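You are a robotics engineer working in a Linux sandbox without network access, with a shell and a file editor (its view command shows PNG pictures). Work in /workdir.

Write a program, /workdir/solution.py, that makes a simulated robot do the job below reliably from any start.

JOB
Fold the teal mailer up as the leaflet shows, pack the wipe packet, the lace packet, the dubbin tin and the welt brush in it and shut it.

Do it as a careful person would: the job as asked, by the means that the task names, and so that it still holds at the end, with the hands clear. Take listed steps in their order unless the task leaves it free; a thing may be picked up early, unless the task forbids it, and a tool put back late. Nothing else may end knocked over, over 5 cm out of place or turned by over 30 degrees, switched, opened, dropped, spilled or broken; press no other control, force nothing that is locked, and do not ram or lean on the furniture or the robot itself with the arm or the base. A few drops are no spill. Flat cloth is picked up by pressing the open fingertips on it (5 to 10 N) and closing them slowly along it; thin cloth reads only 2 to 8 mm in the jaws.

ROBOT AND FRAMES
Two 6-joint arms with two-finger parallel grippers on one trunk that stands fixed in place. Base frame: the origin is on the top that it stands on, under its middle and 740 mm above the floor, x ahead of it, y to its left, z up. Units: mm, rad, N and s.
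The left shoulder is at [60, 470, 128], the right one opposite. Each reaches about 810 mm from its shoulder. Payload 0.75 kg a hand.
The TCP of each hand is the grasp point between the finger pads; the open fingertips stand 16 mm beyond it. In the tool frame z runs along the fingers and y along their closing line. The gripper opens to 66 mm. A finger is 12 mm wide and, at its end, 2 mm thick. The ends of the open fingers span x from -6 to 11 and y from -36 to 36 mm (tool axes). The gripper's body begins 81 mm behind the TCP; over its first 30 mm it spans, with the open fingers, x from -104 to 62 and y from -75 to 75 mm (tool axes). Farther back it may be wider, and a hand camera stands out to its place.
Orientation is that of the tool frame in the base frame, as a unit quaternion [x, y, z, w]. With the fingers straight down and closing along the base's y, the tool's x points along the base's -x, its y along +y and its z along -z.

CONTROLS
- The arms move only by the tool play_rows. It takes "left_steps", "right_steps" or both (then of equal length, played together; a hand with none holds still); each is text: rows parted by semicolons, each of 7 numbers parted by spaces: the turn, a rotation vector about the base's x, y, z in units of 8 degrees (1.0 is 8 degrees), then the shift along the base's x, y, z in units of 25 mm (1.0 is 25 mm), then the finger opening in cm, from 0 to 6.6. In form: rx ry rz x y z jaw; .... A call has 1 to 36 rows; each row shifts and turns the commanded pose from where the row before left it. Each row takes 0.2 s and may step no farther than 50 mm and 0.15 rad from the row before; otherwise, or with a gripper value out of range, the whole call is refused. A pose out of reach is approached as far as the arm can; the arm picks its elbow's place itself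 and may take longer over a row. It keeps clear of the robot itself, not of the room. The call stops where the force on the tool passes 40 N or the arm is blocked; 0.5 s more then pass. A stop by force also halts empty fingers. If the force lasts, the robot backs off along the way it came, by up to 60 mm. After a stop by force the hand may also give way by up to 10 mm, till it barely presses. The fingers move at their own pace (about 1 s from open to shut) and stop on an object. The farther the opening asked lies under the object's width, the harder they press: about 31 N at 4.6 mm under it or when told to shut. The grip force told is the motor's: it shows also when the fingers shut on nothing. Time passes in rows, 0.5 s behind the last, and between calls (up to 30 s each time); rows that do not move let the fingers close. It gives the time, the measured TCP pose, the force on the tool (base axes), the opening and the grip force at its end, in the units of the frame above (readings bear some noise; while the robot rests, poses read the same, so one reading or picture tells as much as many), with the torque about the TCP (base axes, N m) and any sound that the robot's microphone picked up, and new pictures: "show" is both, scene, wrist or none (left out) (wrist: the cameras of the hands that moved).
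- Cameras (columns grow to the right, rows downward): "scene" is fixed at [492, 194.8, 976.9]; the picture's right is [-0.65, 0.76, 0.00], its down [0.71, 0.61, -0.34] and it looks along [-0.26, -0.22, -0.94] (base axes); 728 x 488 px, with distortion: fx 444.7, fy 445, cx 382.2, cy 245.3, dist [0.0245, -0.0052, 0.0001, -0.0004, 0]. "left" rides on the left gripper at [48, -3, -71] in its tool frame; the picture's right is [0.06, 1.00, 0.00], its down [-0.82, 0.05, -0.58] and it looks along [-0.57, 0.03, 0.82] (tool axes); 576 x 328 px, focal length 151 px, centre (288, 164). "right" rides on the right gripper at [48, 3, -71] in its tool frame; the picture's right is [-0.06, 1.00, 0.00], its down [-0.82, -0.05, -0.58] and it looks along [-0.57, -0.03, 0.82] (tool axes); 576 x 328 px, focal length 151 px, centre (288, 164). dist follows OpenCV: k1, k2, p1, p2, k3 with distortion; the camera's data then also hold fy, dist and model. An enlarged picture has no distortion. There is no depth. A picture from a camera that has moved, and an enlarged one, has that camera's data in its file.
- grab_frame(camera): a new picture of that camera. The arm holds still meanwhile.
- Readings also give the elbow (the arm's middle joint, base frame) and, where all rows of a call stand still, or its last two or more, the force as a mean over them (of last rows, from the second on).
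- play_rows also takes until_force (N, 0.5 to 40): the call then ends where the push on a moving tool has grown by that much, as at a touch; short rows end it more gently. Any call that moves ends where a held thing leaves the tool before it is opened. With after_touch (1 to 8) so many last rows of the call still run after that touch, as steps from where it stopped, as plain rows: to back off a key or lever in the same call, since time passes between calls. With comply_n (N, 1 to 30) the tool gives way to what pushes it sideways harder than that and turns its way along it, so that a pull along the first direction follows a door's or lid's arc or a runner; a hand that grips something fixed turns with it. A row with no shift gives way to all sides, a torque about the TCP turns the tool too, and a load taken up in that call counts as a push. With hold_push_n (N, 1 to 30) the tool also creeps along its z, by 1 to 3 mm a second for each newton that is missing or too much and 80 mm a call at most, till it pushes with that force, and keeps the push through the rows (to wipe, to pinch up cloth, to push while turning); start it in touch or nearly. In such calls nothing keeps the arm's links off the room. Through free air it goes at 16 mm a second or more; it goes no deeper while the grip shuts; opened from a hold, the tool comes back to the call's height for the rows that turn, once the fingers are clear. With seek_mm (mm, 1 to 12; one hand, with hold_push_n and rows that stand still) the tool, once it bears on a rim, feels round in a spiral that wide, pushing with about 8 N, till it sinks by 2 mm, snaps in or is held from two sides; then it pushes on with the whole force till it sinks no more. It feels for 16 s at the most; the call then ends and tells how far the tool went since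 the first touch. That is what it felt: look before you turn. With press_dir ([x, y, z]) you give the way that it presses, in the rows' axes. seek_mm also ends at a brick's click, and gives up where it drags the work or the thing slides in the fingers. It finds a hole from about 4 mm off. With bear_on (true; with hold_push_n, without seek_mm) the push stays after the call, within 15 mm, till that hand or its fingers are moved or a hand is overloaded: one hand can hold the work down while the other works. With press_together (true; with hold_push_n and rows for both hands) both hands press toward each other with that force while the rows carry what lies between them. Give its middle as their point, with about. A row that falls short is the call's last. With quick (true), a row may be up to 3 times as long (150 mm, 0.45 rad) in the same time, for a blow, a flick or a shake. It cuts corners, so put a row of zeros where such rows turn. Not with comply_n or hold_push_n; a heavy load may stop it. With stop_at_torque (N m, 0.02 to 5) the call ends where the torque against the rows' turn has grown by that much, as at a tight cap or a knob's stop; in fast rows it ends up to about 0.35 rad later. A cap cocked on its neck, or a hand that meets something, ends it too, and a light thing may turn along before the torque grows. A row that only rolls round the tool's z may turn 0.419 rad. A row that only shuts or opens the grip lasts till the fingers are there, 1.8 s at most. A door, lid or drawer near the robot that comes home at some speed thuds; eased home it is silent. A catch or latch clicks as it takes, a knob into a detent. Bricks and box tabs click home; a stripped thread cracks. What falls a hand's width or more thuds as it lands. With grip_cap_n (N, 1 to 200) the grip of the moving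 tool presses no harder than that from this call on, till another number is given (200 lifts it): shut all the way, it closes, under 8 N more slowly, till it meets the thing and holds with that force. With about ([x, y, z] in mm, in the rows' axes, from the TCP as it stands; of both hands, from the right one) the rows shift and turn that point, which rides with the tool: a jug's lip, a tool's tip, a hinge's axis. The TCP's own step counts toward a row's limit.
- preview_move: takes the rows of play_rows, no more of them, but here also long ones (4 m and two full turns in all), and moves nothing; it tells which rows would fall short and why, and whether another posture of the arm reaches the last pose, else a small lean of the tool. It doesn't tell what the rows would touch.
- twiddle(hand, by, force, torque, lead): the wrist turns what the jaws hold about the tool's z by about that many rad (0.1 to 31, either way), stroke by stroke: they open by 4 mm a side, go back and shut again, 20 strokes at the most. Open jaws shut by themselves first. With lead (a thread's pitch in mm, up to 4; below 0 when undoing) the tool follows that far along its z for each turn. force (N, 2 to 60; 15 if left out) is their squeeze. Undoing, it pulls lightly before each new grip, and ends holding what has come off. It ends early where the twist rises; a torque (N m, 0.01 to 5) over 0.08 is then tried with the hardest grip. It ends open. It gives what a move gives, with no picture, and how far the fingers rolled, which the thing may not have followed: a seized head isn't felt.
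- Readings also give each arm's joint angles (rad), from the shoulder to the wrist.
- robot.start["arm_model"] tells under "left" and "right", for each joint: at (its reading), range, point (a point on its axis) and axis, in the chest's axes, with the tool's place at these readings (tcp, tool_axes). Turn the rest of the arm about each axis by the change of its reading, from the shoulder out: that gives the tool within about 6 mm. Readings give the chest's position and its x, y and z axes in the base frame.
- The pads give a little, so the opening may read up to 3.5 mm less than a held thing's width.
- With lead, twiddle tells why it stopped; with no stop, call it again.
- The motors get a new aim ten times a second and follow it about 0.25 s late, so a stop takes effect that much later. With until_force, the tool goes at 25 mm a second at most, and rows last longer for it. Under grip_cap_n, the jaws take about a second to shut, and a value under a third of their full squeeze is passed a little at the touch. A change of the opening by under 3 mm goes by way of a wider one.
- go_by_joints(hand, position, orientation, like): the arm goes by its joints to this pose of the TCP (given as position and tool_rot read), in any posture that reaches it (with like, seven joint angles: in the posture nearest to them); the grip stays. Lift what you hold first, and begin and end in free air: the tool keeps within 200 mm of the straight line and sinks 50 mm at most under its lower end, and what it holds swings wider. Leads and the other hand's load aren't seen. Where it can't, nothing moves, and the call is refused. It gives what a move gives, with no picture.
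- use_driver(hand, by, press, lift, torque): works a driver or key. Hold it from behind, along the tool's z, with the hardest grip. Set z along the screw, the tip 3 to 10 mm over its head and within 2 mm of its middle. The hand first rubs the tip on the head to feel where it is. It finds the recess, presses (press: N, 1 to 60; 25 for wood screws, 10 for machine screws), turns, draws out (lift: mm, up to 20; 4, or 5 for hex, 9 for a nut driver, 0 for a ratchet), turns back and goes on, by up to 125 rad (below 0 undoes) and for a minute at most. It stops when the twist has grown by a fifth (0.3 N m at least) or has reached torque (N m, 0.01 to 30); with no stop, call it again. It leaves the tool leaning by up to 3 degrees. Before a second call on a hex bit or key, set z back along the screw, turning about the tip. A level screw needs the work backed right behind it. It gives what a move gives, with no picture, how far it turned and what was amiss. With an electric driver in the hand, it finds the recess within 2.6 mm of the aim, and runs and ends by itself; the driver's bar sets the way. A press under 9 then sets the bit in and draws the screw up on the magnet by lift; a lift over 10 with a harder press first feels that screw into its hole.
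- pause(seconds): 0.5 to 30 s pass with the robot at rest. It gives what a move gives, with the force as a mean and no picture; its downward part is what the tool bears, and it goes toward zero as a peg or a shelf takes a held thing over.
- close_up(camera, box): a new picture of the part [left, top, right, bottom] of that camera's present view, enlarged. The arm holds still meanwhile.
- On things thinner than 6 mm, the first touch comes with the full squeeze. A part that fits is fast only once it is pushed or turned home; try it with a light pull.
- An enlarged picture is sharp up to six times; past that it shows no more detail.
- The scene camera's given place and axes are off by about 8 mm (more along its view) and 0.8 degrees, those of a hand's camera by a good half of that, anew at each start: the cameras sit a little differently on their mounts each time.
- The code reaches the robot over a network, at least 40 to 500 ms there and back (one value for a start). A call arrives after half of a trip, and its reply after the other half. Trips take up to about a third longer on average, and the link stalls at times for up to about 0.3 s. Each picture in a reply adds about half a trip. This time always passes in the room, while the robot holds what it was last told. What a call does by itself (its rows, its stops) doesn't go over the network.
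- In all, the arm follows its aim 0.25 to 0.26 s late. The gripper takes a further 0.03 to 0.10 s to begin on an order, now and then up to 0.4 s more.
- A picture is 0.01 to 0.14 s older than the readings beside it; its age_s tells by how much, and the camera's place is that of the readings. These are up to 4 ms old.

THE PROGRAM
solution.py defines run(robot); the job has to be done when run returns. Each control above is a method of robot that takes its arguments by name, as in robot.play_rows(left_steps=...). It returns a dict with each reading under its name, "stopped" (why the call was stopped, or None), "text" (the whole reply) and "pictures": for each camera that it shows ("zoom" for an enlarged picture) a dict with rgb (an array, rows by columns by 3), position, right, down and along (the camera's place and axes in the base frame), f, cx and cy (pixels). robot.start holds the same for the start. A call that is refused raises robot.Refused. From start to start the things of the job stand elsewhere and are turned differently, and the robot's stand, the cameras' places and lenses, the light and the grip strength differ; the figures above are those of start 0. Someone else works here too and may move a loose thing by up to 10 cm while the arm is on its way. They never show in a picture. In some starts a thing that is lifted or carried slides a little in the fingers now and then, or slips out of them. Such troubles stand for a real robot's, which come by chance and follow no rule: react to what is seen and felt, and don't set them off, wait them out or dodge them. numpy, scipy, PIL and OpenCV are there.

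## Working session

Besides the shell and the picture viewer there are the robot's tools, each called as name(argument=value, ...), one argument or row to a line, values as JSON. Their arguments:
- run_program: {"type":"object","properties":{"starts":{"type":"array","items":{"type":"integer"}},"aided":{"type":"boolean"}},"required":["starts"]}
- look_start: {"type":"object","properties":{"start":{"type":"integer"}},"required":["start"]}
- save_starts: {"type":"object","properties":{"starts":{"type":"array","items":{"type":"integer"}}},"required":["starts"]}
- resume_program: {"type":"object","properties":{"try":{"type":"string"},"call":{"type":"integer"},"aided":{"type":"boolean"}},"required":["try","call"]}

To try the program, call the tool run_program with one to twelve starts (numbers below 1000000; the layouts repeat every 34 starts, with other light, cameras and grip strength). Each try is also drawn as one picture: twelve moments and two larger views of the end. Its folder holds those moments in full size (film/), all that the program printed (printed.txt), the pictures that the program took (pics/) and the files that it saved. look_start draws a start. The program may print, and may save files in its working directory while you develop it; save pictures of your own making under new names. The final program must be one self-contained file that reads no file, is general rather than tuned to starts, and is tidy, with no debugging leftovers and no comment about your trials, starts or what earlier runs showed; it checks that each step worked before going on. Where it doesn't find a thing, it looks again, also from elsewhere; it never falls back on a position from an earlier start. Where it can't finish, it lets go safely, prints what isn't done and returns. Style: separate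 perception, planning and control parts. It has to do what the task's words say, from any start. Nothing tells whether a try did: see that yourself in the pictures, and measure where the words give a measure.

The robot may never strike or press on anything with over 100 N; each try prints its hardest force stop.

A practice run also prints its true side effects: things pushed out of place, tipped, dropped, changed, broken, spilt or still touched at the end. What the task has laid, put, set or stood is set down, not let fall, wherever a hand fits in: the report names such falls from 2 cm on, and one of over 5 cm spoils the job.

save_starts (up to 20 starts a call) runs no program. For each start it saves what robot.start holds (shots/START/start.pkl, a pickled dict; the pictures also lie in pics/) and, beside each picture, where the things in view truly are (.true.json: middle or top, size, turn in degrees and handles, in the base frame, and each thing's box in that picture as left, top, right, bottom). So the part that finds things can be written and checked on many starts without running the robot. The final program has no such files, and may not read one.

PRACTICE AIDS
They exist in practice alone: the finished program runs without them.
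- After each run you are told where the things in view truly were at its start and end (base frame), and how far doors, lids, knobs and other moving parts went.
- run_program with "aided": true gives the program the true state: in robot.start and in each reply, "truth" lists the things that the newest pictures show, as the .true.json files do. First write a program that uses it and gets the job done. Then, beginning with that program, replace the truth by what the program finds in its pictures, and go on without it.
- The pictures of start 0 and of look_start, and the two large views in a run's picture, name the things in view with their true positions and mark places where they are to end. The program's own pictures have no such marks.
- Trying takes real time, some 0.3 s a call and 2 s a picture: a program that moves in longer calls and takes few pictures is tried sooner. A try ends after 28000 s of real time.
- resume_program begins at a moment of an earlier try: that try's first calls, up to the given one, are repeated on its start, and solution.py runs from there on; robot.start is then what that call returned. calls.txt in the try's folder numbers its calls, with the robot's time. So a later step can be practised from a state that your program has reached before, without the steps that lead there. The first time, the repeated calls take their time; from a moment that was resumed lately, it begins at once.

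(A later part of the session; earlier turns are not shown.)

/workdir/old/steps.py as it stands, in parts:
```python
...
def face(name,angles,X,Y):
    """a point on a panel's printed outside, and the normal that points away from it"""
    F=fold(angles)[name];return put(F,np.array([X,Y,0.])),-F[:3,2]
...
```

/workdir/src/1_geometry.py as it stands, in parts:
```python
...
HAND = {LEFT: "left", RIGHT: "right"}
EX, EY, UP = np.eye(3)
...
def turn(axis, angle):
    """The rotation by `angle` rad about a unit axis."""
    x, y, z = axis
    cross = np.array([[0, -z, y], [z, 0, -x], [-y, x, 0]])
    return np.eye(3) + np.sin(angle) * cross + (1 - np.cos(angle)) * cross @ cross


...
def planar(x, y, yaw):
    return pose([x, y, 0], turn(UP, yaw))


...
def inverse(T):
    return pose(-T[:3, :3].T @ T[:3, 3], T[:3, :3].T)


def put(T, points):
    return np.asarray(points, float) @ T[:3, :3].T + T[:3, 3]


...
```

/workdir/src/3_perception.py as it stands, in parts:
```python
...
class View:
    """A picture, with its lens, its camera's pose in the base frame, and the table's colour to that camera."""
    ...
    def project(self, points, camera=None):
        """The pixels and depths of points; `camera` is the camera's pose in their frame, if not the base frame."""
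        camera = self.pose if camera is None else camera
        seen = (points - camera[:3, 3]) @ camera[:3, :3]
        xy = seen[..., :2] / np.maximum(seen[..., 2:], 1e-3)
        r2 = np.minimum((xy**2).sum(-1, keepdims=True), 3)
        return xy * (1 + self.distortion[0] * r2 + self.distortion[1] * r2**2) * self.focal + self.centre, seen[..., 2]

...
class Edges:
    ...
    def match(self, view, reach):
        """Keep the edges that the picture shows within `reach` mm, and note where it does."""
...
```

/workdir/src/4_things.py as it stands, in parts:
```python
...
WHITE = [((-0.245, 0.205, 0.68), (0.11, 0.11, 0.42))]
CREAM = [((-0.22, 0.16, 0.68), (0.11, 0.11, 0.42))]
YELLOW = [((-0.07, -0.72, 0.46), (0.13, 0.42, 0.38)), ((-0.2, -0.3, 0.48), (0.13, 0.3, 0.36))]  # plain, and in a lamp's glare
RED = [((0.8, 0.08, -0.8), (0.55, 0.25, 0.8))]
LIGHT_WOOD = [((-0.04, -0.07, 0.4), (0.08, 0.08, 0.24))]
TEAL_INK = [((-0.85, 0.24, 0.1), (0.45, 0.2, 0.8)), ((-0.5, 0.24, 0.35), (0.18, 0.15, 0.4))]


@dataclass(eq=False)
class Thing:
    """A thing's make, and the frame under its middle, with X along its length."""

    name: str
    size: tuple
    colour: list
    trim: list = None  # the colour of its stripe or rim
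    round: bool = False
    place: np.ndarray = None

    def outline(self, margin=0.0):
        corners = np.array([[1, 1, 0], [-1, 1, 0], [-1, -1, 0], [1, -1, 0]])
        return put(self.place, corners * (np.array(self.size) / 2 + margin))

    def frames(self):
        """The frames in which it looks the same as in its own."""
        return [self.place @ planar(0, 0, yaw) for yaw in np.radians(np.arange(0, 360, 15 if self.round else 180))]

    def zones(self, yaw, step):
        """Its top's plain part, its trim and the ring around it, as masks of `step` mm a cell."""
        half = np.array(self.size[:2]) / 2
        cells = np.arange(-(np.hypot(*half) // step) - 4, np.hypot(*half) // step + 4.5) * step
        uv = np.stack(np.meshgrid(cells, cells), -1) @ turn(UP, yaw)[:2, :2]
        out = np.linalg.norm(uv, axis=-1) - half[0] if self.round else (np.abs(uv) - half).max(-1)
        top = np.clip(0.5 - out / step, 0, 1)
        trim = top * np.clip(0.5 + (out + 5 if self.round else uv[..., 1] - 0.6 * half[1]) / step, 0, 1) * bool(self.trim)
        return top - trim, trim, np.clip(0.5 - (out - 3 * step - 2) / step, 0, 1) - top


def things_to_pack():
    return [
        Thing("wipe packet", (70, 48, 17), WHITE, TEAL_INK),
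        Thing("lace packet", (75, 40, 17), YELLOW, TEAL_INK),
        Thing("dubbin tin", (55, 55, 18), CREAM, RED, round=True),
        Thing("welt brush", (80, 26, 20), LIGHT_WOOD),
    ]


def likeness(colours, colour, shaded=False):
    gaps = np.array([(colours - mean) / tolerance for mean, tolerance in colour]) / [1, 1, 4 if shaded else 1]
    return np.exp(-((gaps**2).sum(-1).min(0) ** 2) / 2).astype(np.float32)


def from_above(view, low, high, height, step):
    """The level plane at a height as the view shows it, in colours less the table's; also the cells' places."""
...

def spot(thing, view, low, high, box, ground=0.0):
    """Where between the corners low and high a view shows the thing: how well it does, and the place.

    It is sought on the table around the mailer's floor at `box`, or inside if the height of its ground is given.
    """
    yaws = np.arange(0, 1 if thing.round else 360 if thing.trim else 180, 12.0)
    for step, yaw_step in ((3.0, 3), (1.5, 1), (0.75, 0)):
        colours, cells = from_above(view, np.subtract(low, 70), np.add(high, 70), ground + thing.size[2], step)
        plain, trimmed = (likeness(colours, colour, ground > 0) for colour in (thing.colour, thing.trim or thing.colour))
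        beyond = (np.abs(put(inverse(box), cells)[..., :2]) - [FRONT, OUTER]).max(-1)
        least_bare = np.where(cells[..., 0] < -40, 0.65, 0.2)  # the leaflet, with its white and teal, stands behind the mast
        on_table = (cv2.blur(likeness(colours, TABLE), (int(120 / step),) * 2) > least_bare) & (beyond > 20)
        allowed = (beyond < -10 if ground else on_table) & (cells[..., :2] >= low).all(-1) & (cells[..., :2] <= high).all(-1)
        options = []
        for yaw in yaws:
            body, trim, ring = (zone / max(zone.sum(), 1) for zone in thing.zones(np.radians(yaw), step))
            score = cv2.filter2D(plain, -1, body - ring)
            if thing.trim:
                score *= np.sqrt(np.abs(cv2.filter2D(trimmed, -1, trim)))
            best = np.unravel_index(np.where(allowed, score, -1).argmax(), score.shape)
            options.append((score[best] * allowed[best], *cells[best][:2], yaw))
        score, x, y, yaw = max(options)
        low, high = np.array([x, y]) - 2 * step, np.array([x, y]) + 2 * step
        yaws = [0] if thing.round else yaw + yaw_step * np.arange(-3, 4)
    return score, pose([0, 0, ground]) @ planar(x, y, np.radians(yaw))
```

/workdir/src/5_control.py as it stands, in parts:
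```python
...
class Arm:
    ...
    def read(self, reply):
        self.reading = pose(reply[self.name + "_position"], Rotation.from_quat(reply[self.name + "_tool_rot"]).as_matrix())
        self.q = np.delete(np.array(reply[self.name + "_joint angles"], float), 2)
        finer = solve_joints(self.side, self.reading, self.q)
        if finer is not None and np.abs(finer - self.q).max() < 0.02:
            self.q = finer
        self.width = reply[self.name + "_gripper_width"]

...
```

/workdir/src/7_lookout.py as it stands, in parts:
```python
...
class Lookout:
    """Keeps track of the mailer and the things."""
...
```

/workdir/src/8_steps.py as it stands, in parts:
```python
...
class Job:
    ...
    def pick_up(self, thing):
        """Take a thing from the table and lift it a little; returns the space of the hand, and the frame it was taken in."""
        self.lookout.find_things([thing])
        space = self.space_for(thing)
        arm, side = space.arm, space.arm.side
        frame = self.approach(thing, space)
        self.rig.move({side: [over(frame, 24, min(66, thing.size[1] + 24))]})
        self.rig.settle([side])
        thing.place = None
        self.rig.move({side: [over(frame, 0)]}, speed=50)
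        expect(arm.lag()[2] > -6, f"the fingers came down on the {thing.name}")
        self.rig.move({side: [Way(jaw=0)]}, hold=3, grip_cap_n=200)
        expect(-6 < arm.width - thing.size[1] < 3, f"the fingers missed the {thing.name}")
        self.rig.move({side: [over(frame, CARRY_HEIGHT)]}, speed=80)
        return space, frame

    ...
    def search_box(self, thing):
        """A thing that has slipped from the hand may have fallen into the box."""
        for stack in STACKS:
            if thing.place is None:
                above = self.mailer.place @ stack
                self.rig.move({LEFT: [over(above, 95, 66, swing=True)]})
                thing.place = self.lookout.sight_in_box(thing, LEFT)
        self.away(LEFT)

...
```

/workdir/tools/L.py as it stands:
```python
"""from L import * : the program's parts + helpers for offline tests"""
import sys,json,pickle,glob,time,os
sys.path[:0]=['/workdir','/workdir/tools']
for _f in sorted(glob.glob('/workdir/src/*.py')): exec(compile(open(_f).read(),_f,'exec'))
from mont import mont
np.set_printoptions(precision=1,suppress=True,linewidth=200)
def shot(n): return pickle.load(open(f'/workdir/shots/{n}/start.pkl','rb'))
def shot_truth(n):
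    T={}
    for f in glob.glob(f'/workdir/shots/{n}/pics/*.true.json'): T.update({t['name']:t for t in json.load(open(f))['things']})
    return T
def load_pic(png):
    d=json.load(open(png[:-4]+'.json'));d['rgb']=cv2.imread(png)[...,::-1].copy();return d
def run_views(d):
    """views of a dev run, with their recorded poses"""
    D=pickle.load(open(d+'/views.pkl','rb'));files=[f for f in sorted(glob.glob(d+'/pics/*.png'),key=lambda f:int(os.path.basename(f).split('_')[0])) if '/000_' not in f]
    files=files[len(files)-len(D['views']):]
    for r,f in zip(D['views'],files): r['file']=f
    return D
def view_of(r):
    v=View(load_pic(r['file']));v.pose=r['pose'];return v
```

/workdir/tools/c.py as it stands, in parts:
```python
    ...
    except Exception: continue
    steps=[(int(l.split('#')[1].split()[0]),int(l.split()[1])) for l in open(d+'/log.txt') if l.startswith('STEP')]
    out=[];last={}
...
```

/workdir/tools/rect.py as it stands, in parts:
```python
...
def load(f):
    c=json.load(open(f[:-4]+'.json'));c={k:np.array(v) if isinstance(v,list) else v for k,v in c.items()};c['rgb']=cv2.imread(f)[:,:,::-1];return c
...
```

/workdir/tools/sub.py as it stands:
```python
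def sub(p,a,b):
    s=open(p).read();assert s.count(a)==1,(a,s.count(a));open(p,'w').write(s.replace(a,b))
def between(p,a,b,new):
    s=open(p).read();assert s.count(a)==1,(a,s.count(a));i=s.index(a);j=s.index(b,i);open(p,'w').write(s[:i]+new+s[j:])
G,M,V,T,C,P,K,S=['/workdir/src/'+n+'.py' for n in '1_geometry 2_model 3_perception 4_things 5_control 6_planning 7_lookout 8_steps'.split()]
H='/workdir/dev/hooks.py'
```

```bash
cd /workdir
cat tools/mont.py; cd tools && cat > a.py <<'E'
from L import *
import re
ims=[]
for d in sorted(glob.glob('/workdir/runs/077_start30*')):
    D=run_views(d)
    for l in open(d+'/log.txt'):
        m=re.match(r'TESTDROP (\w+ \w+) .*tilt (\d+).*view (\d+)',l)
        if m and int(m[2])>0:
            r=D['views'][int(m[3])];v=view_of(r);t=D['views'][int(m[3])+1]['truth'][m[1]]
            px,dep=v.project(np.array(t['centre'],float));h=int(65*v.f/dep)
            im=cv2.imread(r['file']);im=cv2.getRectSubPix(im,(2*h,2*h),tuple(map(float,px)));im=cv2.resize(im,(240,240))
            cv2.putText(im,f'{d[-3:]} {m[1][:6]} {m[2]}',(3,14),0,.5,(0,255,255),1);ims.append(im)
while len(ims)%5: ims.append(np.zeros_like(ims[0]))
cv2.imwrite('/workdir/view/drops.png',np.vstack([np.hstack(ims[i:i+5]) for i in range(0,len(ims),5)]))
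E
python3 a.py; grep -A12 -E "^pack the lace.*held" /workdir/runs/077_start304/log.txt | grep -m1 SPOT;  grep -B12 -A14 "not where it was" /workdir/runs/077_start314/log.txt | grep -E "SPOT|where" | cut -c1-110; grep -B12 "front wall stayed flat" /workdir/runs/077_start303/log.txt | cut -c1-150
```

```text
import sys,cv2,numpy as np
def mont(files,out,cols,scale=1.0,labels=None):
    ims=[cv2.imread(f) if isinstance(f,str) else f for f in files]
    ims=[cv2.resize(i,None,fx=scale,fy=scale,interpolation=cv2.INTER_AREA if scale<1 else cv2.INTER_CUBIC) for i in ims]
    h=max(i.shape[0] for i in ims);w=max(i.shape[1] for i in ims)
    rows=(len(ims)+cols-1)//cols
    M=np.zeros((rows*h,cols*w,3),np.uint8)
    for k,i in enumerate(ims):
        r,c=divmod(k,cols);M[r*h:r*h+i.shape[0],c*w:c*w+i.shape[1]]=i
        l=labels[k] if labels else (files[k][-28:] if isinstance(files[k],str) else str(k))
        cv2.putText(M,l,(c*w+4,r*h+14),0,0.45,(0,0,0),3);cv2.putText(M,l,(c*w+4,r*h+14),0,0.45,(0,255,255),1)
    cv2.imwrite(out,M)
if __name__=='__main__':
    mont(sys.argv[4:],sys.argv[1],int(sys.argv[2]),float(sys.argv[3]))
 SPOT v157 lace packet 0.01 (147 87 3) true (173 153 9) dyaw -1 tilt 0
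 SPOT v136 wipe packet 0.85 (60 326 0) true (59 326 9) dyaw 0 tilt 0
 SPOT v137 wipe packet 0.50 (16 307 0) true (16 307 9) dyaw -1 tilt 0
 SPOT v138 wipe packet 0.82 (17 307 0) true (16 307 9) dyaw -1 tilt 0
 SPOT v139 wipe packet 0.67 (84 281 0) true (84 282 9) dyaw -1 tilt 0
 SPOT v140 wipe packet 0.83 (85 280 0) true (84 282 9) dyaw 0 tilt 0
 SPOT v141 wipe packet 0.62 (140 232 0) true (141 234 9) dyaw 0 tilt 0
 SPOT v142 wipe packet 0.84 (142 232 0) true (141 234 9) dyaw 0 tilt 0
 SPOT v143 wipe packet 0.95 (165 -20 3) true (168 -27 12) dyaw -1 tilt 0
 SPOT v147 lace packet 0.22 (179 401 0) true (203 406 9) dyaw 1 tilt 0
pack the lace packet: the lace packet is not where it was
 SPOT v151 lace packet 0.02 (164 -21 3) true (203 406 9) dyaw 0 tilt 0
 SPOT v151 lace packet 0.02 (167 -30 20) true (203 406 9) dyaw 0 tilt 0
 SPOT v152 lace packet 0.01 (164 -18 3) true (203 406 9) dyaw 12 tilt 0
 SPOT v152 lace packet 0.01 (157 -23 20) true (203 406 9) dyaw 1 tilt 0
 SPOT v153 lace packet 0.01 (222 390 0) true (203 406 9) dyaw 31 tilt 0
 SPOT v154 lace packet 0.53 (204 402 0) true (203 406 9) dyaw -1 tilt 0
 SPOT v155 lace packet 0.00 (363 69 0) true (203 406 9) dyaw 83 tilt 0
 SPOT v156 lace packet 0.69 (204 402 0) true (203 406 9) dyaw 0 tilt 0
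 SPOT v157 lace packet 0.83 (168 31 3) true (171 34 12) dyaw -1 tilt 0
 LOOK10 #172 (221 1 -2) err(-3.0 0.6 0.1) agree 0.90 bear-=90/90 cpu1
STEP 5 fold the front wall #172 t261
 LOOK11 #175 (221 1 -2) err(-3.1 0.7 0.1) agree 0.89 front=2/0 fear+=-0/0 fear-=1/0 cpu1
 grasp:1512 #180 t272 r(-92 -94 26) e(-1 0 0) F(0 4 -0) w40 | (224 0 2) -2 
 grasp:1513 #181 t274 r(-92 -94 26) e(-1 -0 1) F(1 2 0) w2
 fold_front_w:1634 #186 t278 r(-96 -92 51) e(-1 1 0) F(1 -3 -0) w2 | (220 1 2) -2 
 fold_front_w:1635 #191 t285 l(119 32 34) e(-1 0 -0) F(5 -5 -1) w66 | (220 2 2) -2 
 fold_front_w:1636 #192 t287 l(88 30 35) e(-1 -2 2) F(5 -5 -2) w66
 fold_front_w:1637 #193 t289 r(-97 -81 48) e(-6 13 23) F(-3 -2 29) w4 bear-=102
 fold_front_w:1639 #196 t296 r(-23 -21 11) e(-3 1 6) F(-1 2 30) w49 bear-=90
 fold_front_w:1640 #197 t301 l(133 32 95) e(1 1 7) F(-6 4 -1) w66
 LOOK12 #202 (215 -2 -3) err(-3.1 0.1 -0.6) agree 0.90 front=1/0 fear+=1/1 fear-=0/0 cpu1
fold the front wall: the front wall stayed flat
```

View /workdir/view/drops.png

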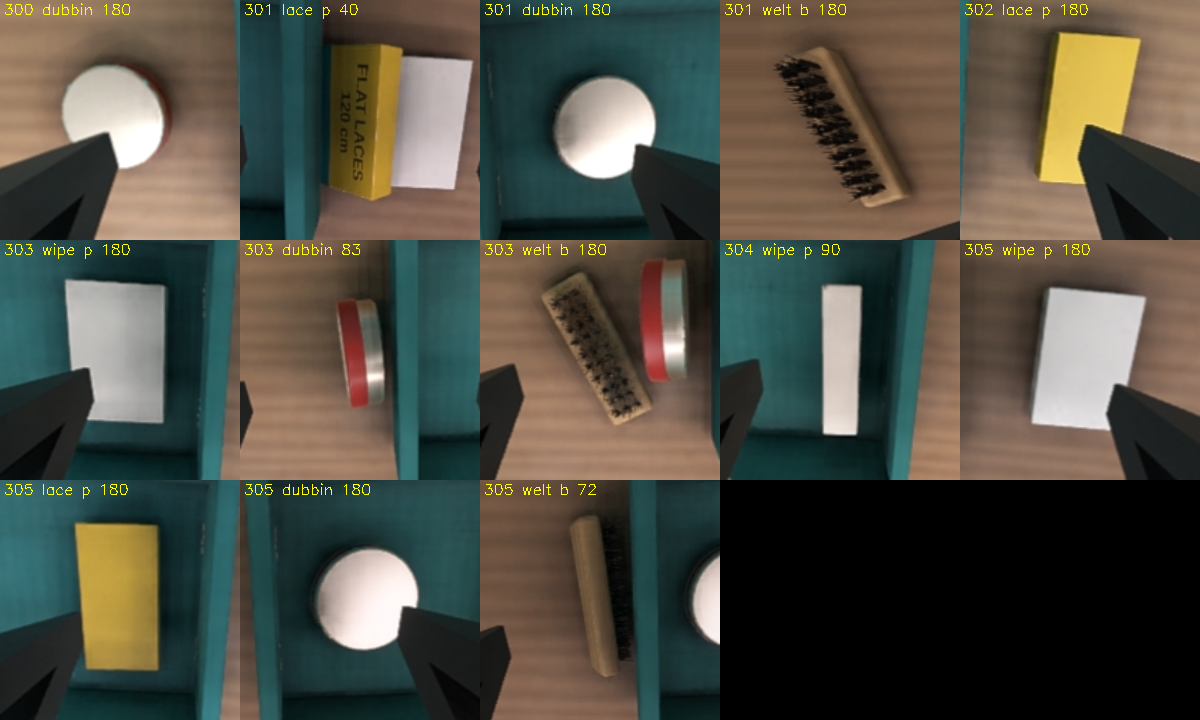

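```bash
cd /workdir
cp -r src old/src_077; cd tools && cat > a.py <<'E'
from L import *
import re
np.set_printoptions(precision=2,suppress=True)
for d in sorted(glob.glob('/workdir/runs/077_start30*')):
    D=run_views(d);S=pickle.load(open(d+'/state12.pkl','rb'))
    for l in open(d+'/log.txt'):
        m=re.match(r'TESTDROP (\w+ \w+) .*tilt (\d+).*view (\d+)',l)
        if m and int(m[2])>0 and m[1][0] in 'dw' and m[1][1]!='i':
            r=D['views'][int(m[3])];v=View(load_pic(r['file']),table=S['lens'][HAND[r['side']]]['table']);v.pose=r['pose'];t=D['views'][int(m[3])+1]['truth'][m[1]]
            c=np.array(t['centre'],float);yaw=np.radians(t['yaw'])
            col,cells=from_above(v,c[:2]-80,c[:2]+80,2*c[2]-(3 if abs(c[1])<90 else 0),1.5)
            uv=(cells[...,:2]-c[:2])@turn(UP,yaw)[:2,:2]
            print(d[-3:],m[1],m[2])
            if m[1][0]=='d' and m[2]=='180':
                k=np.hypot(*uv.transpose(2,0,1))<21;print('   ',*np.percentile(col[k],[15,50,90],axis=0))
            else:
                for b in range(-18,19,4):
                    k=(abs(uv[...,0])<(15 if m[1][0]=='d' else 32))&(abs(uv[...,1]-b)<2);print('   ',b,*np.percentile(col[k],[15,50,85],axis=0))
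E
python3 a.py
```

```text
300 dubbin tin 180
    [-0.21  0.16  0.45] [-0.18  0.17  0.55] [-0.17  0.22  0.72]
301 dubbin tin 180
    [-0.24  0.16  0.36] [-0.17  0.17  0.62] [-0.17  0.22  0.87]
301 welt brush 180
    -18 [-0.   -0.04 -0.04] [ 0.01 -0.03  0.  ] [ 0.02 -0.01  0.05]
    -14 [ 0.   -0.04 -0.07] [ 0.01 -0.03 -0.02] [ 0.02 -0.01  0.02]
    -10 [ 0.   -0.03 -0.21] [ 0.01 -0.02 -0.1 ] [ 0.02 -0.   -0.03]
    -6 [-0.01 -0.03 -1.15] [ 0.01 -0.01 -0.5 ] [ 0.03  0.02 -0.23]
    -2 [-0.04 -0.03 -1.4 ] [-0.01  0.   -0.85] [ 0.01  0.06 -0.27]
    2 [-0.06 -0.02 -1.54] [-0.02  0.02 -1.16] [ 0.    0.11 -0.65]
    6 [-0.1  -0.02 -1.5 ] [-0.03  0.02 -1.1 ] [-0.01  0.1  -0.66]
    10 [-0.04 -0.06 -1.36] [-0.01 -0.02 -0.91] [ 0.01  0.02 -0.52]
    14 [-0.01 -0.1  -0.7 ] [ 0.   -0.08 -0.31] [ 0.02 -0.06 -0.07]
    18 [ 0.   -0.11 -0.05] [ 0.01 -0.1   0.05] [ 0.02 -0.08  0.13]
303 dubbin tin 83
    -18 [-0.06  0.02 -0.22] [-0.05  0.03 -0.13] [-0.03  0.04 -0.02]
    -14 [-0.06  0.03 -0.27] [-0.06  0.04 -0.2 ] [-0.03  0.06 -0.05]
    -10 [-0.07  0.03 -0.35] [-0.06  0.04 -0.27] [-0.04  0.07 -0.14]
    -6 [-0.08  0.03 -0.36] [-0.04  0.09 -0.12] [0.33 0.12 0.01]
    -2 [ 0.45  0.15 -0.76] [ 0.64  0.18 -0.55] [ 0.77  0.2  -0.36]
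    2 [ 0.27  0.16 -0.78] [ 0.55  0.17 -0.53] [ 0.76  0.2  -0.19]
    6 [-0.25  0.13 -0.06] [-0.18  0.15  0.14] [-0.14  0.18  0.56]
    10 [-0.3   0.13 -0.18] [-0.2   0.15  0.08] [-0.18  0.17  0.45]
    14 [-0.38  0.09 -1.26] [-0.29  0.11 -0.83] [-0.13  0.16 -0.58]
    18 [-0.96  0.18 -1.07] [-0.87  0.23 -0.84] [-0.62  0.24 -0.22]
303 welt brush 180
    -18 [-0.12 -0.   -1.  ] [-0.07  0.03 -0.79] [-0.05  0.11 -0.45]
    -14 [-0.15 -0.06 -0.55] [-0.1  -0.03 -0.42] [-0.05 -0.   -0.27]
    -10 [-0.14 -0.04 -0.83] [-0.09  0.   -0.66] [-0.05  0.04 -0.41]
    -6 [-0.14 -0.02 -0.95] [-0.1   0.02 -0.82] [-0.04  0.07 -0.67]
    -2 [-0.12 -0.01 -1.07] [-0.07  0.02 -0.88] [-0.03  0.08 -0.71]
    2 [-0.08 -0.03 -0.82] [-0.05 -0.   -0.68] [-0.03  0.05 -0.45]
    6 [-0.04 -0.05 -0.37] [-0.03 -0.03 -0.08] [-0.03 -0.01  0.08]
    10 [-0.03 -0.02 -0.32] [-0.02  0.02 -0.11] [-0.01  0.06 -0.03]
    14 [-0.03  0.03 -0.19] [-0.02  0.05 -0.07] [-0.01  0.06  0.02]
    18 [-0.02  0.01 -0.1 ] [-0.01  0.04  0.01] [-0.01  0.05  0.09]
305 dubbin tin 180
    [-0.25  0.19  0.78] [-0.21  0.2   0.89] [-0.18  0.22  1.  ]
305 welt brush 72
    -18 [-0.03  0.02 -0.23] [-0.03  0.04 -0.18] [-0.02  0.05 -0.07]
    -14 [-0.03  0.03 -0.29] [-0.02  0.04 -0.24] [-0.02  0.05 -0.12]
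    -10 [-0.03 -0.03 -0.39] [-0.02  0.02 -0.31] [-0.01  0.05 -0.18]
    -6 [-0.05 -0.1  -0.03] [-0.05 -0.09  0.04] [-0.04 -0.06  0.08]
    -2 [-0.06 -0.1  -0.06] [-0.05 -0.08  0.05] [-0.04 -0.06  0.12]
    2 [-0.08 -0.09 -0.32] [-0.06 -0.07 -0.19] [-0.06 -0.05 -0.09]
    6 [-0.24 -0.05 -1.49] [-0.16 -0.01 -0.73] [-0.11  0.08 -0.4 ]
    10 [-0.4   0.15 -1.84] [-0.32  0.2  -1.68] [-0.24  0.23 -1.46]
    14 [-0.47  0.09 -1.6 ] [-0.32  0.13 -1.46] [-0.26  0.17 -1.07]
    18 [-0.95  0.09 -1.21] [-0.78  0.19 -0.66] [-0.41  0.23 -0.15]
```

```bash
cd /workdir/tools && cat > e1.py <<'E'
from sub import *
s=open(T).read()
a=s.index('TEAL_INK = ');b=s.index('def likeness(')
s=s[:a]+'''TEAL_INK = [((-0.85, 0.24, 0.1), (0.45, 0.2, 0.8)), ((-0.5, 0.24, 0.35), (0.18, 0.15, 0.4))]
METAL = [((-0.2, 0.17, 0.5), (0.11, 0.11, 0.65))]
SHADED_WOOD = [((-0.05, -0.09, 0.15), (0.07, 0.06, 0.45))]
TUFTS = [((-0.06, 0.01, -0.9), (0.11, 0.11, 0.6))]  # bristles, with wood between them
BRISTLES = [((-0.25, 0.13, -1.5), (0.2, 0.18, 0.8))]


@dataclass(eq=False)
class Face:
    """How a thing looks from above with one of its faces up, and its length, width and height as it so lies."""

    size: tuple
    colour: list
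    trim: list = None  # the colour of a round face's rim, or of a stripe along a long side
    trim_width: float = 0
    round: bool = False

    def zones(self, yaw, step):
        """Its plain part, its trim and the ring around it, as masks of `step` mm a cell."""
        half = np.array(self.size[:2]) / 2
        cells = np.arange(-(np.hypot(*half) // step) - 4, np.hypot(*half) // step + 4.5) * step
        uv = np.stack(np.meshgrid(cells, cells), -1) @ turn(UP, yaw)[:2, :2]
        out = np.linalg.norm(uv, axis=-1) - half[0] if self.round else (np.abs(uv) - half).max(-1)
        top = np.clip(0.5 - out / step, 0, 1)
        trim = top * np.clip(0.5 + ((out if self.round else uv[..., 1] - half[1]) + self.trim_width) / step, 0, 1) * bool(self.trim)
        return top - trim, trim, np.clip(0.5 - (out - 3 * step - 2) / step, 0, 1) - top


class Thing:
    """A thing to be packed; its place is the frame under its middle, with X along its length."""

    def __init__(self, name, top, underside, edge):
        self.name, self.faces = name, (top, underside, edge)
        self.face, self.place = top, None
        self.lifts = 0  # how often the fingers have gone for it since it was last set down

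    @property
    def size(self):
        return self.face.size

    def moved(self, place, face=None):
        twin = copy(self)
        twin.place, twin.face = place, face or self.face
        return twin

    def outline(self, margin=0.0):
        corners = np.array([[1, 1, 0], [-1, 1, 0], [-1, -1, 0], [1, -1, 0]])
        return put(self.place, corners * (np.array(self.size) / 2 + margin))

    def frames(self, any_way=False):
        """The frames in which it looks the same as in its own, or those turned any way."""
        return [self.place @ planar(0, 0, yaw) for yaw in np.radians(np.arange(0, 360, 15 if any_way or self.face.round else 180))]


def things_to_pack():
    return [
        Thing("wipe packet", Face((70, 48, 17), WHITE, TEAL_INK, 9.6), Face((70, 48, 17), WHITE), Face((70, 17, 48), WHITE)),
        Thing("lace packet", Face((75, 40, 17), YELLOW, TEAL_INK, 8), Face((75, 40, 17), YELLOW), Face((75, 17, 40), YELLOW)),
        Thing("dubbin tin", Face((55, 55, 18), CREAM, RED, 5, True), Face((55, 55, 18), METAL, round=True), Face((50, 18, 50), METAL, RED, 9)),
        Thing("welt brush", Face((80, 26, 20), LIGHT_WOOD), Face((80, 26, 16), TUFTS), Face((80, 20, 26), SHADED_WOOD, BRISTLES, 8)),
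    ]


'''+s[b:]
open(T,'w').write(s)
sub(T,'def spot(thing, view, low, high, box, ground=0.0):','def spot(face, view, low, high, box, ground=0.0):')
sub(T,'a view shows the thing: how','a view shows a thing\'s face: how')
s=open(T).read();a=s.index('def spot(')
s=s[:a]+s[a:].replace('thing.round','face.round').replace('thing.trim','face.trim').replace('thing.size','face.size').replace('thing.colour','face.colour').replace('thing.zones','face.zones').replace('(beyond > 20)','(beyond > face.size[1] / 2 - 4)')
open(T,'w').write(s)
sub(G,'import re\n','import re\nfrom copy import copy\n')
E
python3 e1.py; grep -n "replace(thing\|\.round\|spot(" ../src/*.py | grep -v np.round; cat > t_fall.py <<'E'
"""faces against the close views after each test drop"""
from L import *
import re
only=sys.argv[1:]
for d in sorted(glob.glob('/workdir/runs/077_start30*')):
    D=run_views(d);S=pickle.load(open(d+'/state12.pkl','rb'));V=D['views']
    for l in open(d+'/log.txt'):
        m=re.match(r'TESTDROP (\w+ \w+) .*tilt (\d+).*view (\d+)',l)
        if not m or only and m[1][:4] not in only: continue
        i=int(m[3]);t=V[i+1]['truth'][m[1]];c=np.array(t['centre'],float);thing=[x for x in things_to_pack() if x.name==m[1]][0]
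        box=[k for k in D['looks'] if k['first']>i][0]['place'];print(d[-3:],m[1],m[2],put(inverse(box),c))
        for j in [i]+[j for j in range(i,min(i+9,len(V))) if V[j]['by']=='sight_in_box']:
            r=V[j];v=View(load_pic(r['file']),table=S['lens'][HAND[r['side']]]['table']);v.pose=r['pose'];out=[]
            for k,f in enumerate(thing.faces):
                for g in (0,3,20):
                    h=100 if g else 150;mid=box[:2,3] if g else box[:2,3]+[0,np.sign(r['pose'][1,3])*190]
                    if g==0 and j!=i: continue
                    sc,P=spot(f,v,mid-h,mid+h,box,g);out.append((sc,f"f{k}g{g} {sc:.2f} e{np.linalg.norm(P[:2,3]-c[:2]):.0f}"))
            print('    ',j-i,' | '.join(o[1] for o in sorted(out)[::-1][:4]))
E
time python3 t_fall.py
```

```text
../src/4_things.py:34:        out = np.linalg.norm(uv, axis=-1) - half[0] if self.round else (np.abs(uv) - half).max(-1)
../src/4_things.py:36:        trim = top * np.clip(0.5 + ((out if self.round else uv[..., 1] - half[1]) + self.trim_width) / step, 0, 1) * bool(self.trim)
../src/4_things.py:63:        return [self.place @ planar(0, 0, yaw) for yaw in np.radians(np.arange(0, 360, 15 if any_way or self.face.round else 180))]
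../src/4_things.py:93:def spot(face, view, low, high, box, ground=0.0):
../src/4_things.py:98:    yaws = np.arange(0, 1 if face.round else 360 if face.trim else 180, 12.0)
../src/4_things.py:116:        yaws = [0] if face.round else yaw + yaw_step * np.arange(-3, 4)
../src/6_planning.py:281:        outline = replace(thing, place=stack).outline(3)
../src/6_planning.py:347:            moved = replace(thing, place=pose(step) @ thing.place)
../src/6_planning.py:352:        frames = replace(thing, round=True).frames()
../src/6_planning.py:376:            parked = replace(thing, place=place)
../src/7_lookout.py:104:                    score, place = spot(thing, view, (-110, -620), (540, 620), self.mailer.place)
../src/7_lookout.py:114:        score, place = spot(thing, view, middle[:2] - within, middle[:2] + within, self.mailer.place, middle[2])
../src/7_lookout.py:120:        options = [spot(thing, view, box[:2, 3] - 100, box[:2, 3] + 100, box, ground) for ground in (CARD, CARD + 17)]
../src/8_steps.py:118:                place = space.parking_place(replace(thing, place=frame), areas)
../src/8_steps.py:425:        self.packed.append(replace(thing, place=inverse(self.mailer.place) @ thing.place))
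300 wipe packet 0 [ -2.8 133.6   9. ]
     0 f0g0 0.73 e1 | f1g0 0.67 e1 | f2g0 0.50 e3 | f2g20 0.22 e83
     5 f2g20 0.08 e223 | f2g3 0.05 e46 | f0g20 0.04 e223 | f1g20 0.02 e223
     6 f2g20 0.13 e51 | f2g3 0.12 e52 | f0g3 0.08 e200 | f0g20 0.08 e194
300 lace packet 0 [ 2.7 63.2 12. ]
     0 f0g3 0.66 e9 | f0g20 0.64 e9 | f1g3 0.59 e7 | f1g20 0.52 e5
     5 f1g3 0.39 e15 | f0g3 0.34 e34 | f0g20 0.34 e39 | f1g20 0.32 e17
300 dubbin tin 180 [   0.4 -165.9    9. ]
     0 f1g0 0.79 e1 | f1g3 0.57 e132 | f1g20 0.56 e126 | f0g0 0.24 e5
     5 f1g3 0.54 e132 | f1g20 0.51 e131 | f2g20 0.04 e78 | f2g3 0.02 e125
     6 f1g3 0.55 e133 | f1g20 0.47 e139 | f2g20 0.08 e139 | f2g3 0.03 e233
300 welt brush 0 [ -3.8 -30.8  30. ]
     0 f0g20 0.87 e1 | f0g3 0.77 e1 | f1g20 0.67 e0 | f1g3 0.45 e8
     5 f0g20 0.83 e0 | f0g3 0.74 e5 | f1g20 0.54 e1 | f2g3 0.44 e11
301 wipe packet 0 [ -2.3 109.9  91. ]
     0 f1g0 0.92 e46 | f2g0 0.47 e49 | f0g0 0.20 e44 | f2g20 0.19 e83
     5 f2g20 0.21 e23 | f2g3 0.06 e199 | f0g20 0.03 e200 | f0g3 0.02 e201
     6 f2g3 0.10 e150 | f2g20 0.08 e31 | f0g3 0.07 e172 | f1g20 0.07 e169
301 lace packet 40 [ -3.  121.9  19. ]
     0 f2g0 0.57 e11 | f1g0 0.27 e14 | f0g0 0.09 e33 | f2g3 0.02 e42
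     5 f2g20 0.05 e55 | f2g3 0.01 e37 | f1g20 0.01 e145 | f0g20 0.00 e145
     6 f2g20 0.12 e37 | f2g3 0.01 e43 | f0g3 -0.00 e147 | f1g3 -0.00 e147
301 dubbin tin 180 [ -6.7 -29.5  12. ]
     0 f1g3 0.83 e4 | f1g20 0.72 e4 | f0g3 0.03 e7 | f0g20 0.03 e7
     5 f1g3 0.87 e3 | f1g20 0.71 e3 | f0g3 0.04 e6 | f0g20 0.03 e6
     6 f1g3 0.74 e3 | f1g20 0.65 e7 | f2g20 0.07 e55 | f0g3 0.06 e3
301 welt brush 180 [ -36.8 -276.6   10. ]
     0 f1g0 0.40 e2 | f2g0 0.15 e21 | f0g0 0.08 e57 | f1g20 0.03 e189
     5 f1g3 0.02 e249 | f1g20 0.02 e257 | f0g20 0.01 e208 | f2g20 0.00 e370
     6 f0g20 0.01 e278 | f1g3 0.01 e262 | f1g20 0.01 e253 | f2g20 0.00 e366
302 wipe packet 0 [ 4.7 57.1 12. ]
     0 f0g3 0.88 e10 | f1g3 0.79 e4 | f0g20 0.78 e10 | f1g20 0.69 e7
     5 f0g3 0.54 e30 | f0g20 0.47 e37 | f1g3 0.47 e8 | f1g20 0.39 e15
302 lace packet 180 [  5.7 162.    9. ]
     0 f1g0 0.75 e4 | f2g0 0.61 e19 | f0g0 0.06 e34 | f1g3 0.02 e110
     5 f2g20 0.08 e81 | f1g3 0.01 e110 | f0g20 0.01 e134 | f0g3 0.01 e126
     6 f1g3 0.02 e109 | f0g20 0.01 e116 | f1g20 0.01 e110 | f0g3 0.01 e115
302 dubbin tin 0 [  -4.3 -133.     9. ]
     0 f0g0 0.74 e5 | f1g0 0.63 e8 | f1g3 0.48 e187 | f1g20 0.46 e171
     5 f1g3 0.64 e186 | f1g20 0.53 e176 | f2g20 0.06 e49 | f2g3 0.01 e174
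     6 f1g3 0.57 e187 | f1g20 0.55 e184 | f2g20 0.07 e112 | f2g3 0.03 e108
302 welt brush 0 [   1.6 -117.1   10. ]
     0 f1g0 0.26 e50 | f2g0 0.23 e9 | f0g3 0.16 e36 | f0g0 0.15 e3
     5 f1g3 0.03 e86 | f2g20 0.03 e30 | f1g20 0.03 e75 | f2g3 0.03 e29
     6 f1g20 0.04 e206 | f1g3 0.03 e86 | f2g3 0.01 e203 | f0g20 0.01 e206
303 wipe packet 180 [ 0.3 46.5 12. ]
     0 f1g3 0.86 e3 | f1g20 0.76 e5 | f0g3 0.73 e10 | f0g20 0.71 e11
     5 f0g3 0.61 e24 | f1g20 0.60 e10 | f0g20 0.56 e25 | f1g3 0.55 e4
303 lace packet 0 [ 1.3 37.3 29. ]
     0 f0g20 0.78 e3 | f1g20 0.71 e7 | f1g3 0.68 e8 | f2g3 0.57 e5
     5 f1g3 0.34 e25 | f2g3 0.32 e8 | f0g3 0.31 e30 | f2g20 0.29 e17
303 dubbin tin 83 [   0.7 -116.7   27. ]
     0 f2g0 0.37 e6 | f1g3 0.16 e94 | f1g20 0.14 e89 | f1g0 0.11 e6
     5 f1g20 0.08 e157 | f1g3 0.08 e165 | f2g20 0.06 e30 | f2g3 0.01 e149
     6 f1g3 0.22 e78 | f1g20 0.20 e78 | f2g20 0.06 e102 | f2g3 0.02 e173
303 welt brush 180 [  11.1 -159.6   10. ]
     0 f1g0 0.41 e11 | f1g3 0.09 e72 | f1g20 0.07 e79 | f2g0 0.06 e1
     5 f2g3 0.11 e201 | f1g3 0.10 e220 | f0g3 0.09 e226 | f1g20 0.09 e211
     6 f1g3 0.03 e221 | f1g20 0.02 e217 | f0g3 0.01 e219 | f0g20 0.01 e215
304 wipe packet 90 [ 2.8 62.4 27. ]
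     0 f2g3 0.87 e2 | f2g20 0.83 e4 | f0g3 0.46 e5 | f0g20 0.44 e3
     5 f0g3 0.45 e26 | f1g3 0.41 e21 | f0g20 0.40 e25 | f2g3 0.38 e15
304 dubbin tin 0 [  3.9 -42.5  29. ]
     0 f0g20 0.74 e3 | f1g3 0.71 e2 | f0g3 0.69 e1 | f1g20 0.62 e6
     5 f1g3 0.68 e2 | f0g20 0.62 e1 | f1g20 0.59 e5 | f0g3 0.57 e0
304 welt brush 0 [ -4.8 -77.6  13. ]
     0 f1g3 0.75 e3 | f0g3 0.74 e3 | f1g20 0.66 e4 | f0g20 0.61 e9
     5 f0g3 0.75 e3 | f1g3 0.68 e2 | f1g20 0.63 e9 | f0g20 0.61 e9
305 wipe packet 180 [  0.9 171.    9. ]
     0 f1g0 0.89 e1 | f2g0 0.44 e6 | f2g20 0.23 e124 | f2g3 0.23 e130
     5 f2g20 0.10 e84 | f2g3 0.05 e261 | f0g20 0.02 e263 | f0g3 0.02 e119
     6 f2g3 0.12 e209 | f2g20 0.10 e203 | f0g3 0.08 e221 | f1g3 0.07 e217
305 lace packet 180 [ 1.8 47.  12. ]
     0 f1g20 0.84 e4 | f1g3 0.84 e1 | f0g3 0.59 e11 | f0g20 0.58 e12
     5 f1g20 0.52 e9 | f2g3 0.45 e23 | f1g3 0.42 e4 | f0g20 0.41 e20
305 dubbin tin 180 [  0.6 -44.1  12. ]
     0 f1g3 0.81 e2 | f1g20 0.70 e1 | f2g20 0.03 e54 | f0g3 0.02 e4
     5 f1g3 0.92 e2 | f1g20 0.77 e7 | f2g20 0.04 e64 | f0g3 0.03 e2
     6 f1g20 0.64 e10 | f1g3 0.63 e3 | f2g20 0.05 e51 | f0g3 0.03 e4
305 welt brush 72 [  -2.6 -116.    13. ]
     0 f2g0 0.57 e2 | f1g0 0.22 e44 | f0g3 0.09 e43 | f0g20 0.08 e40
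     5 f2g20 0.03 e33 | f2g3 0.02 e34 | f1g3 0.00 e71 | f1g20 0.00 e82
     6 f1g20 0.06 e204 | f0g20 0.01 e204 | f2g20 0.01 e96 | f2g3 0.00 e106
real	1m40.562s
user	1m38.665s
sys	0m1.238s
```

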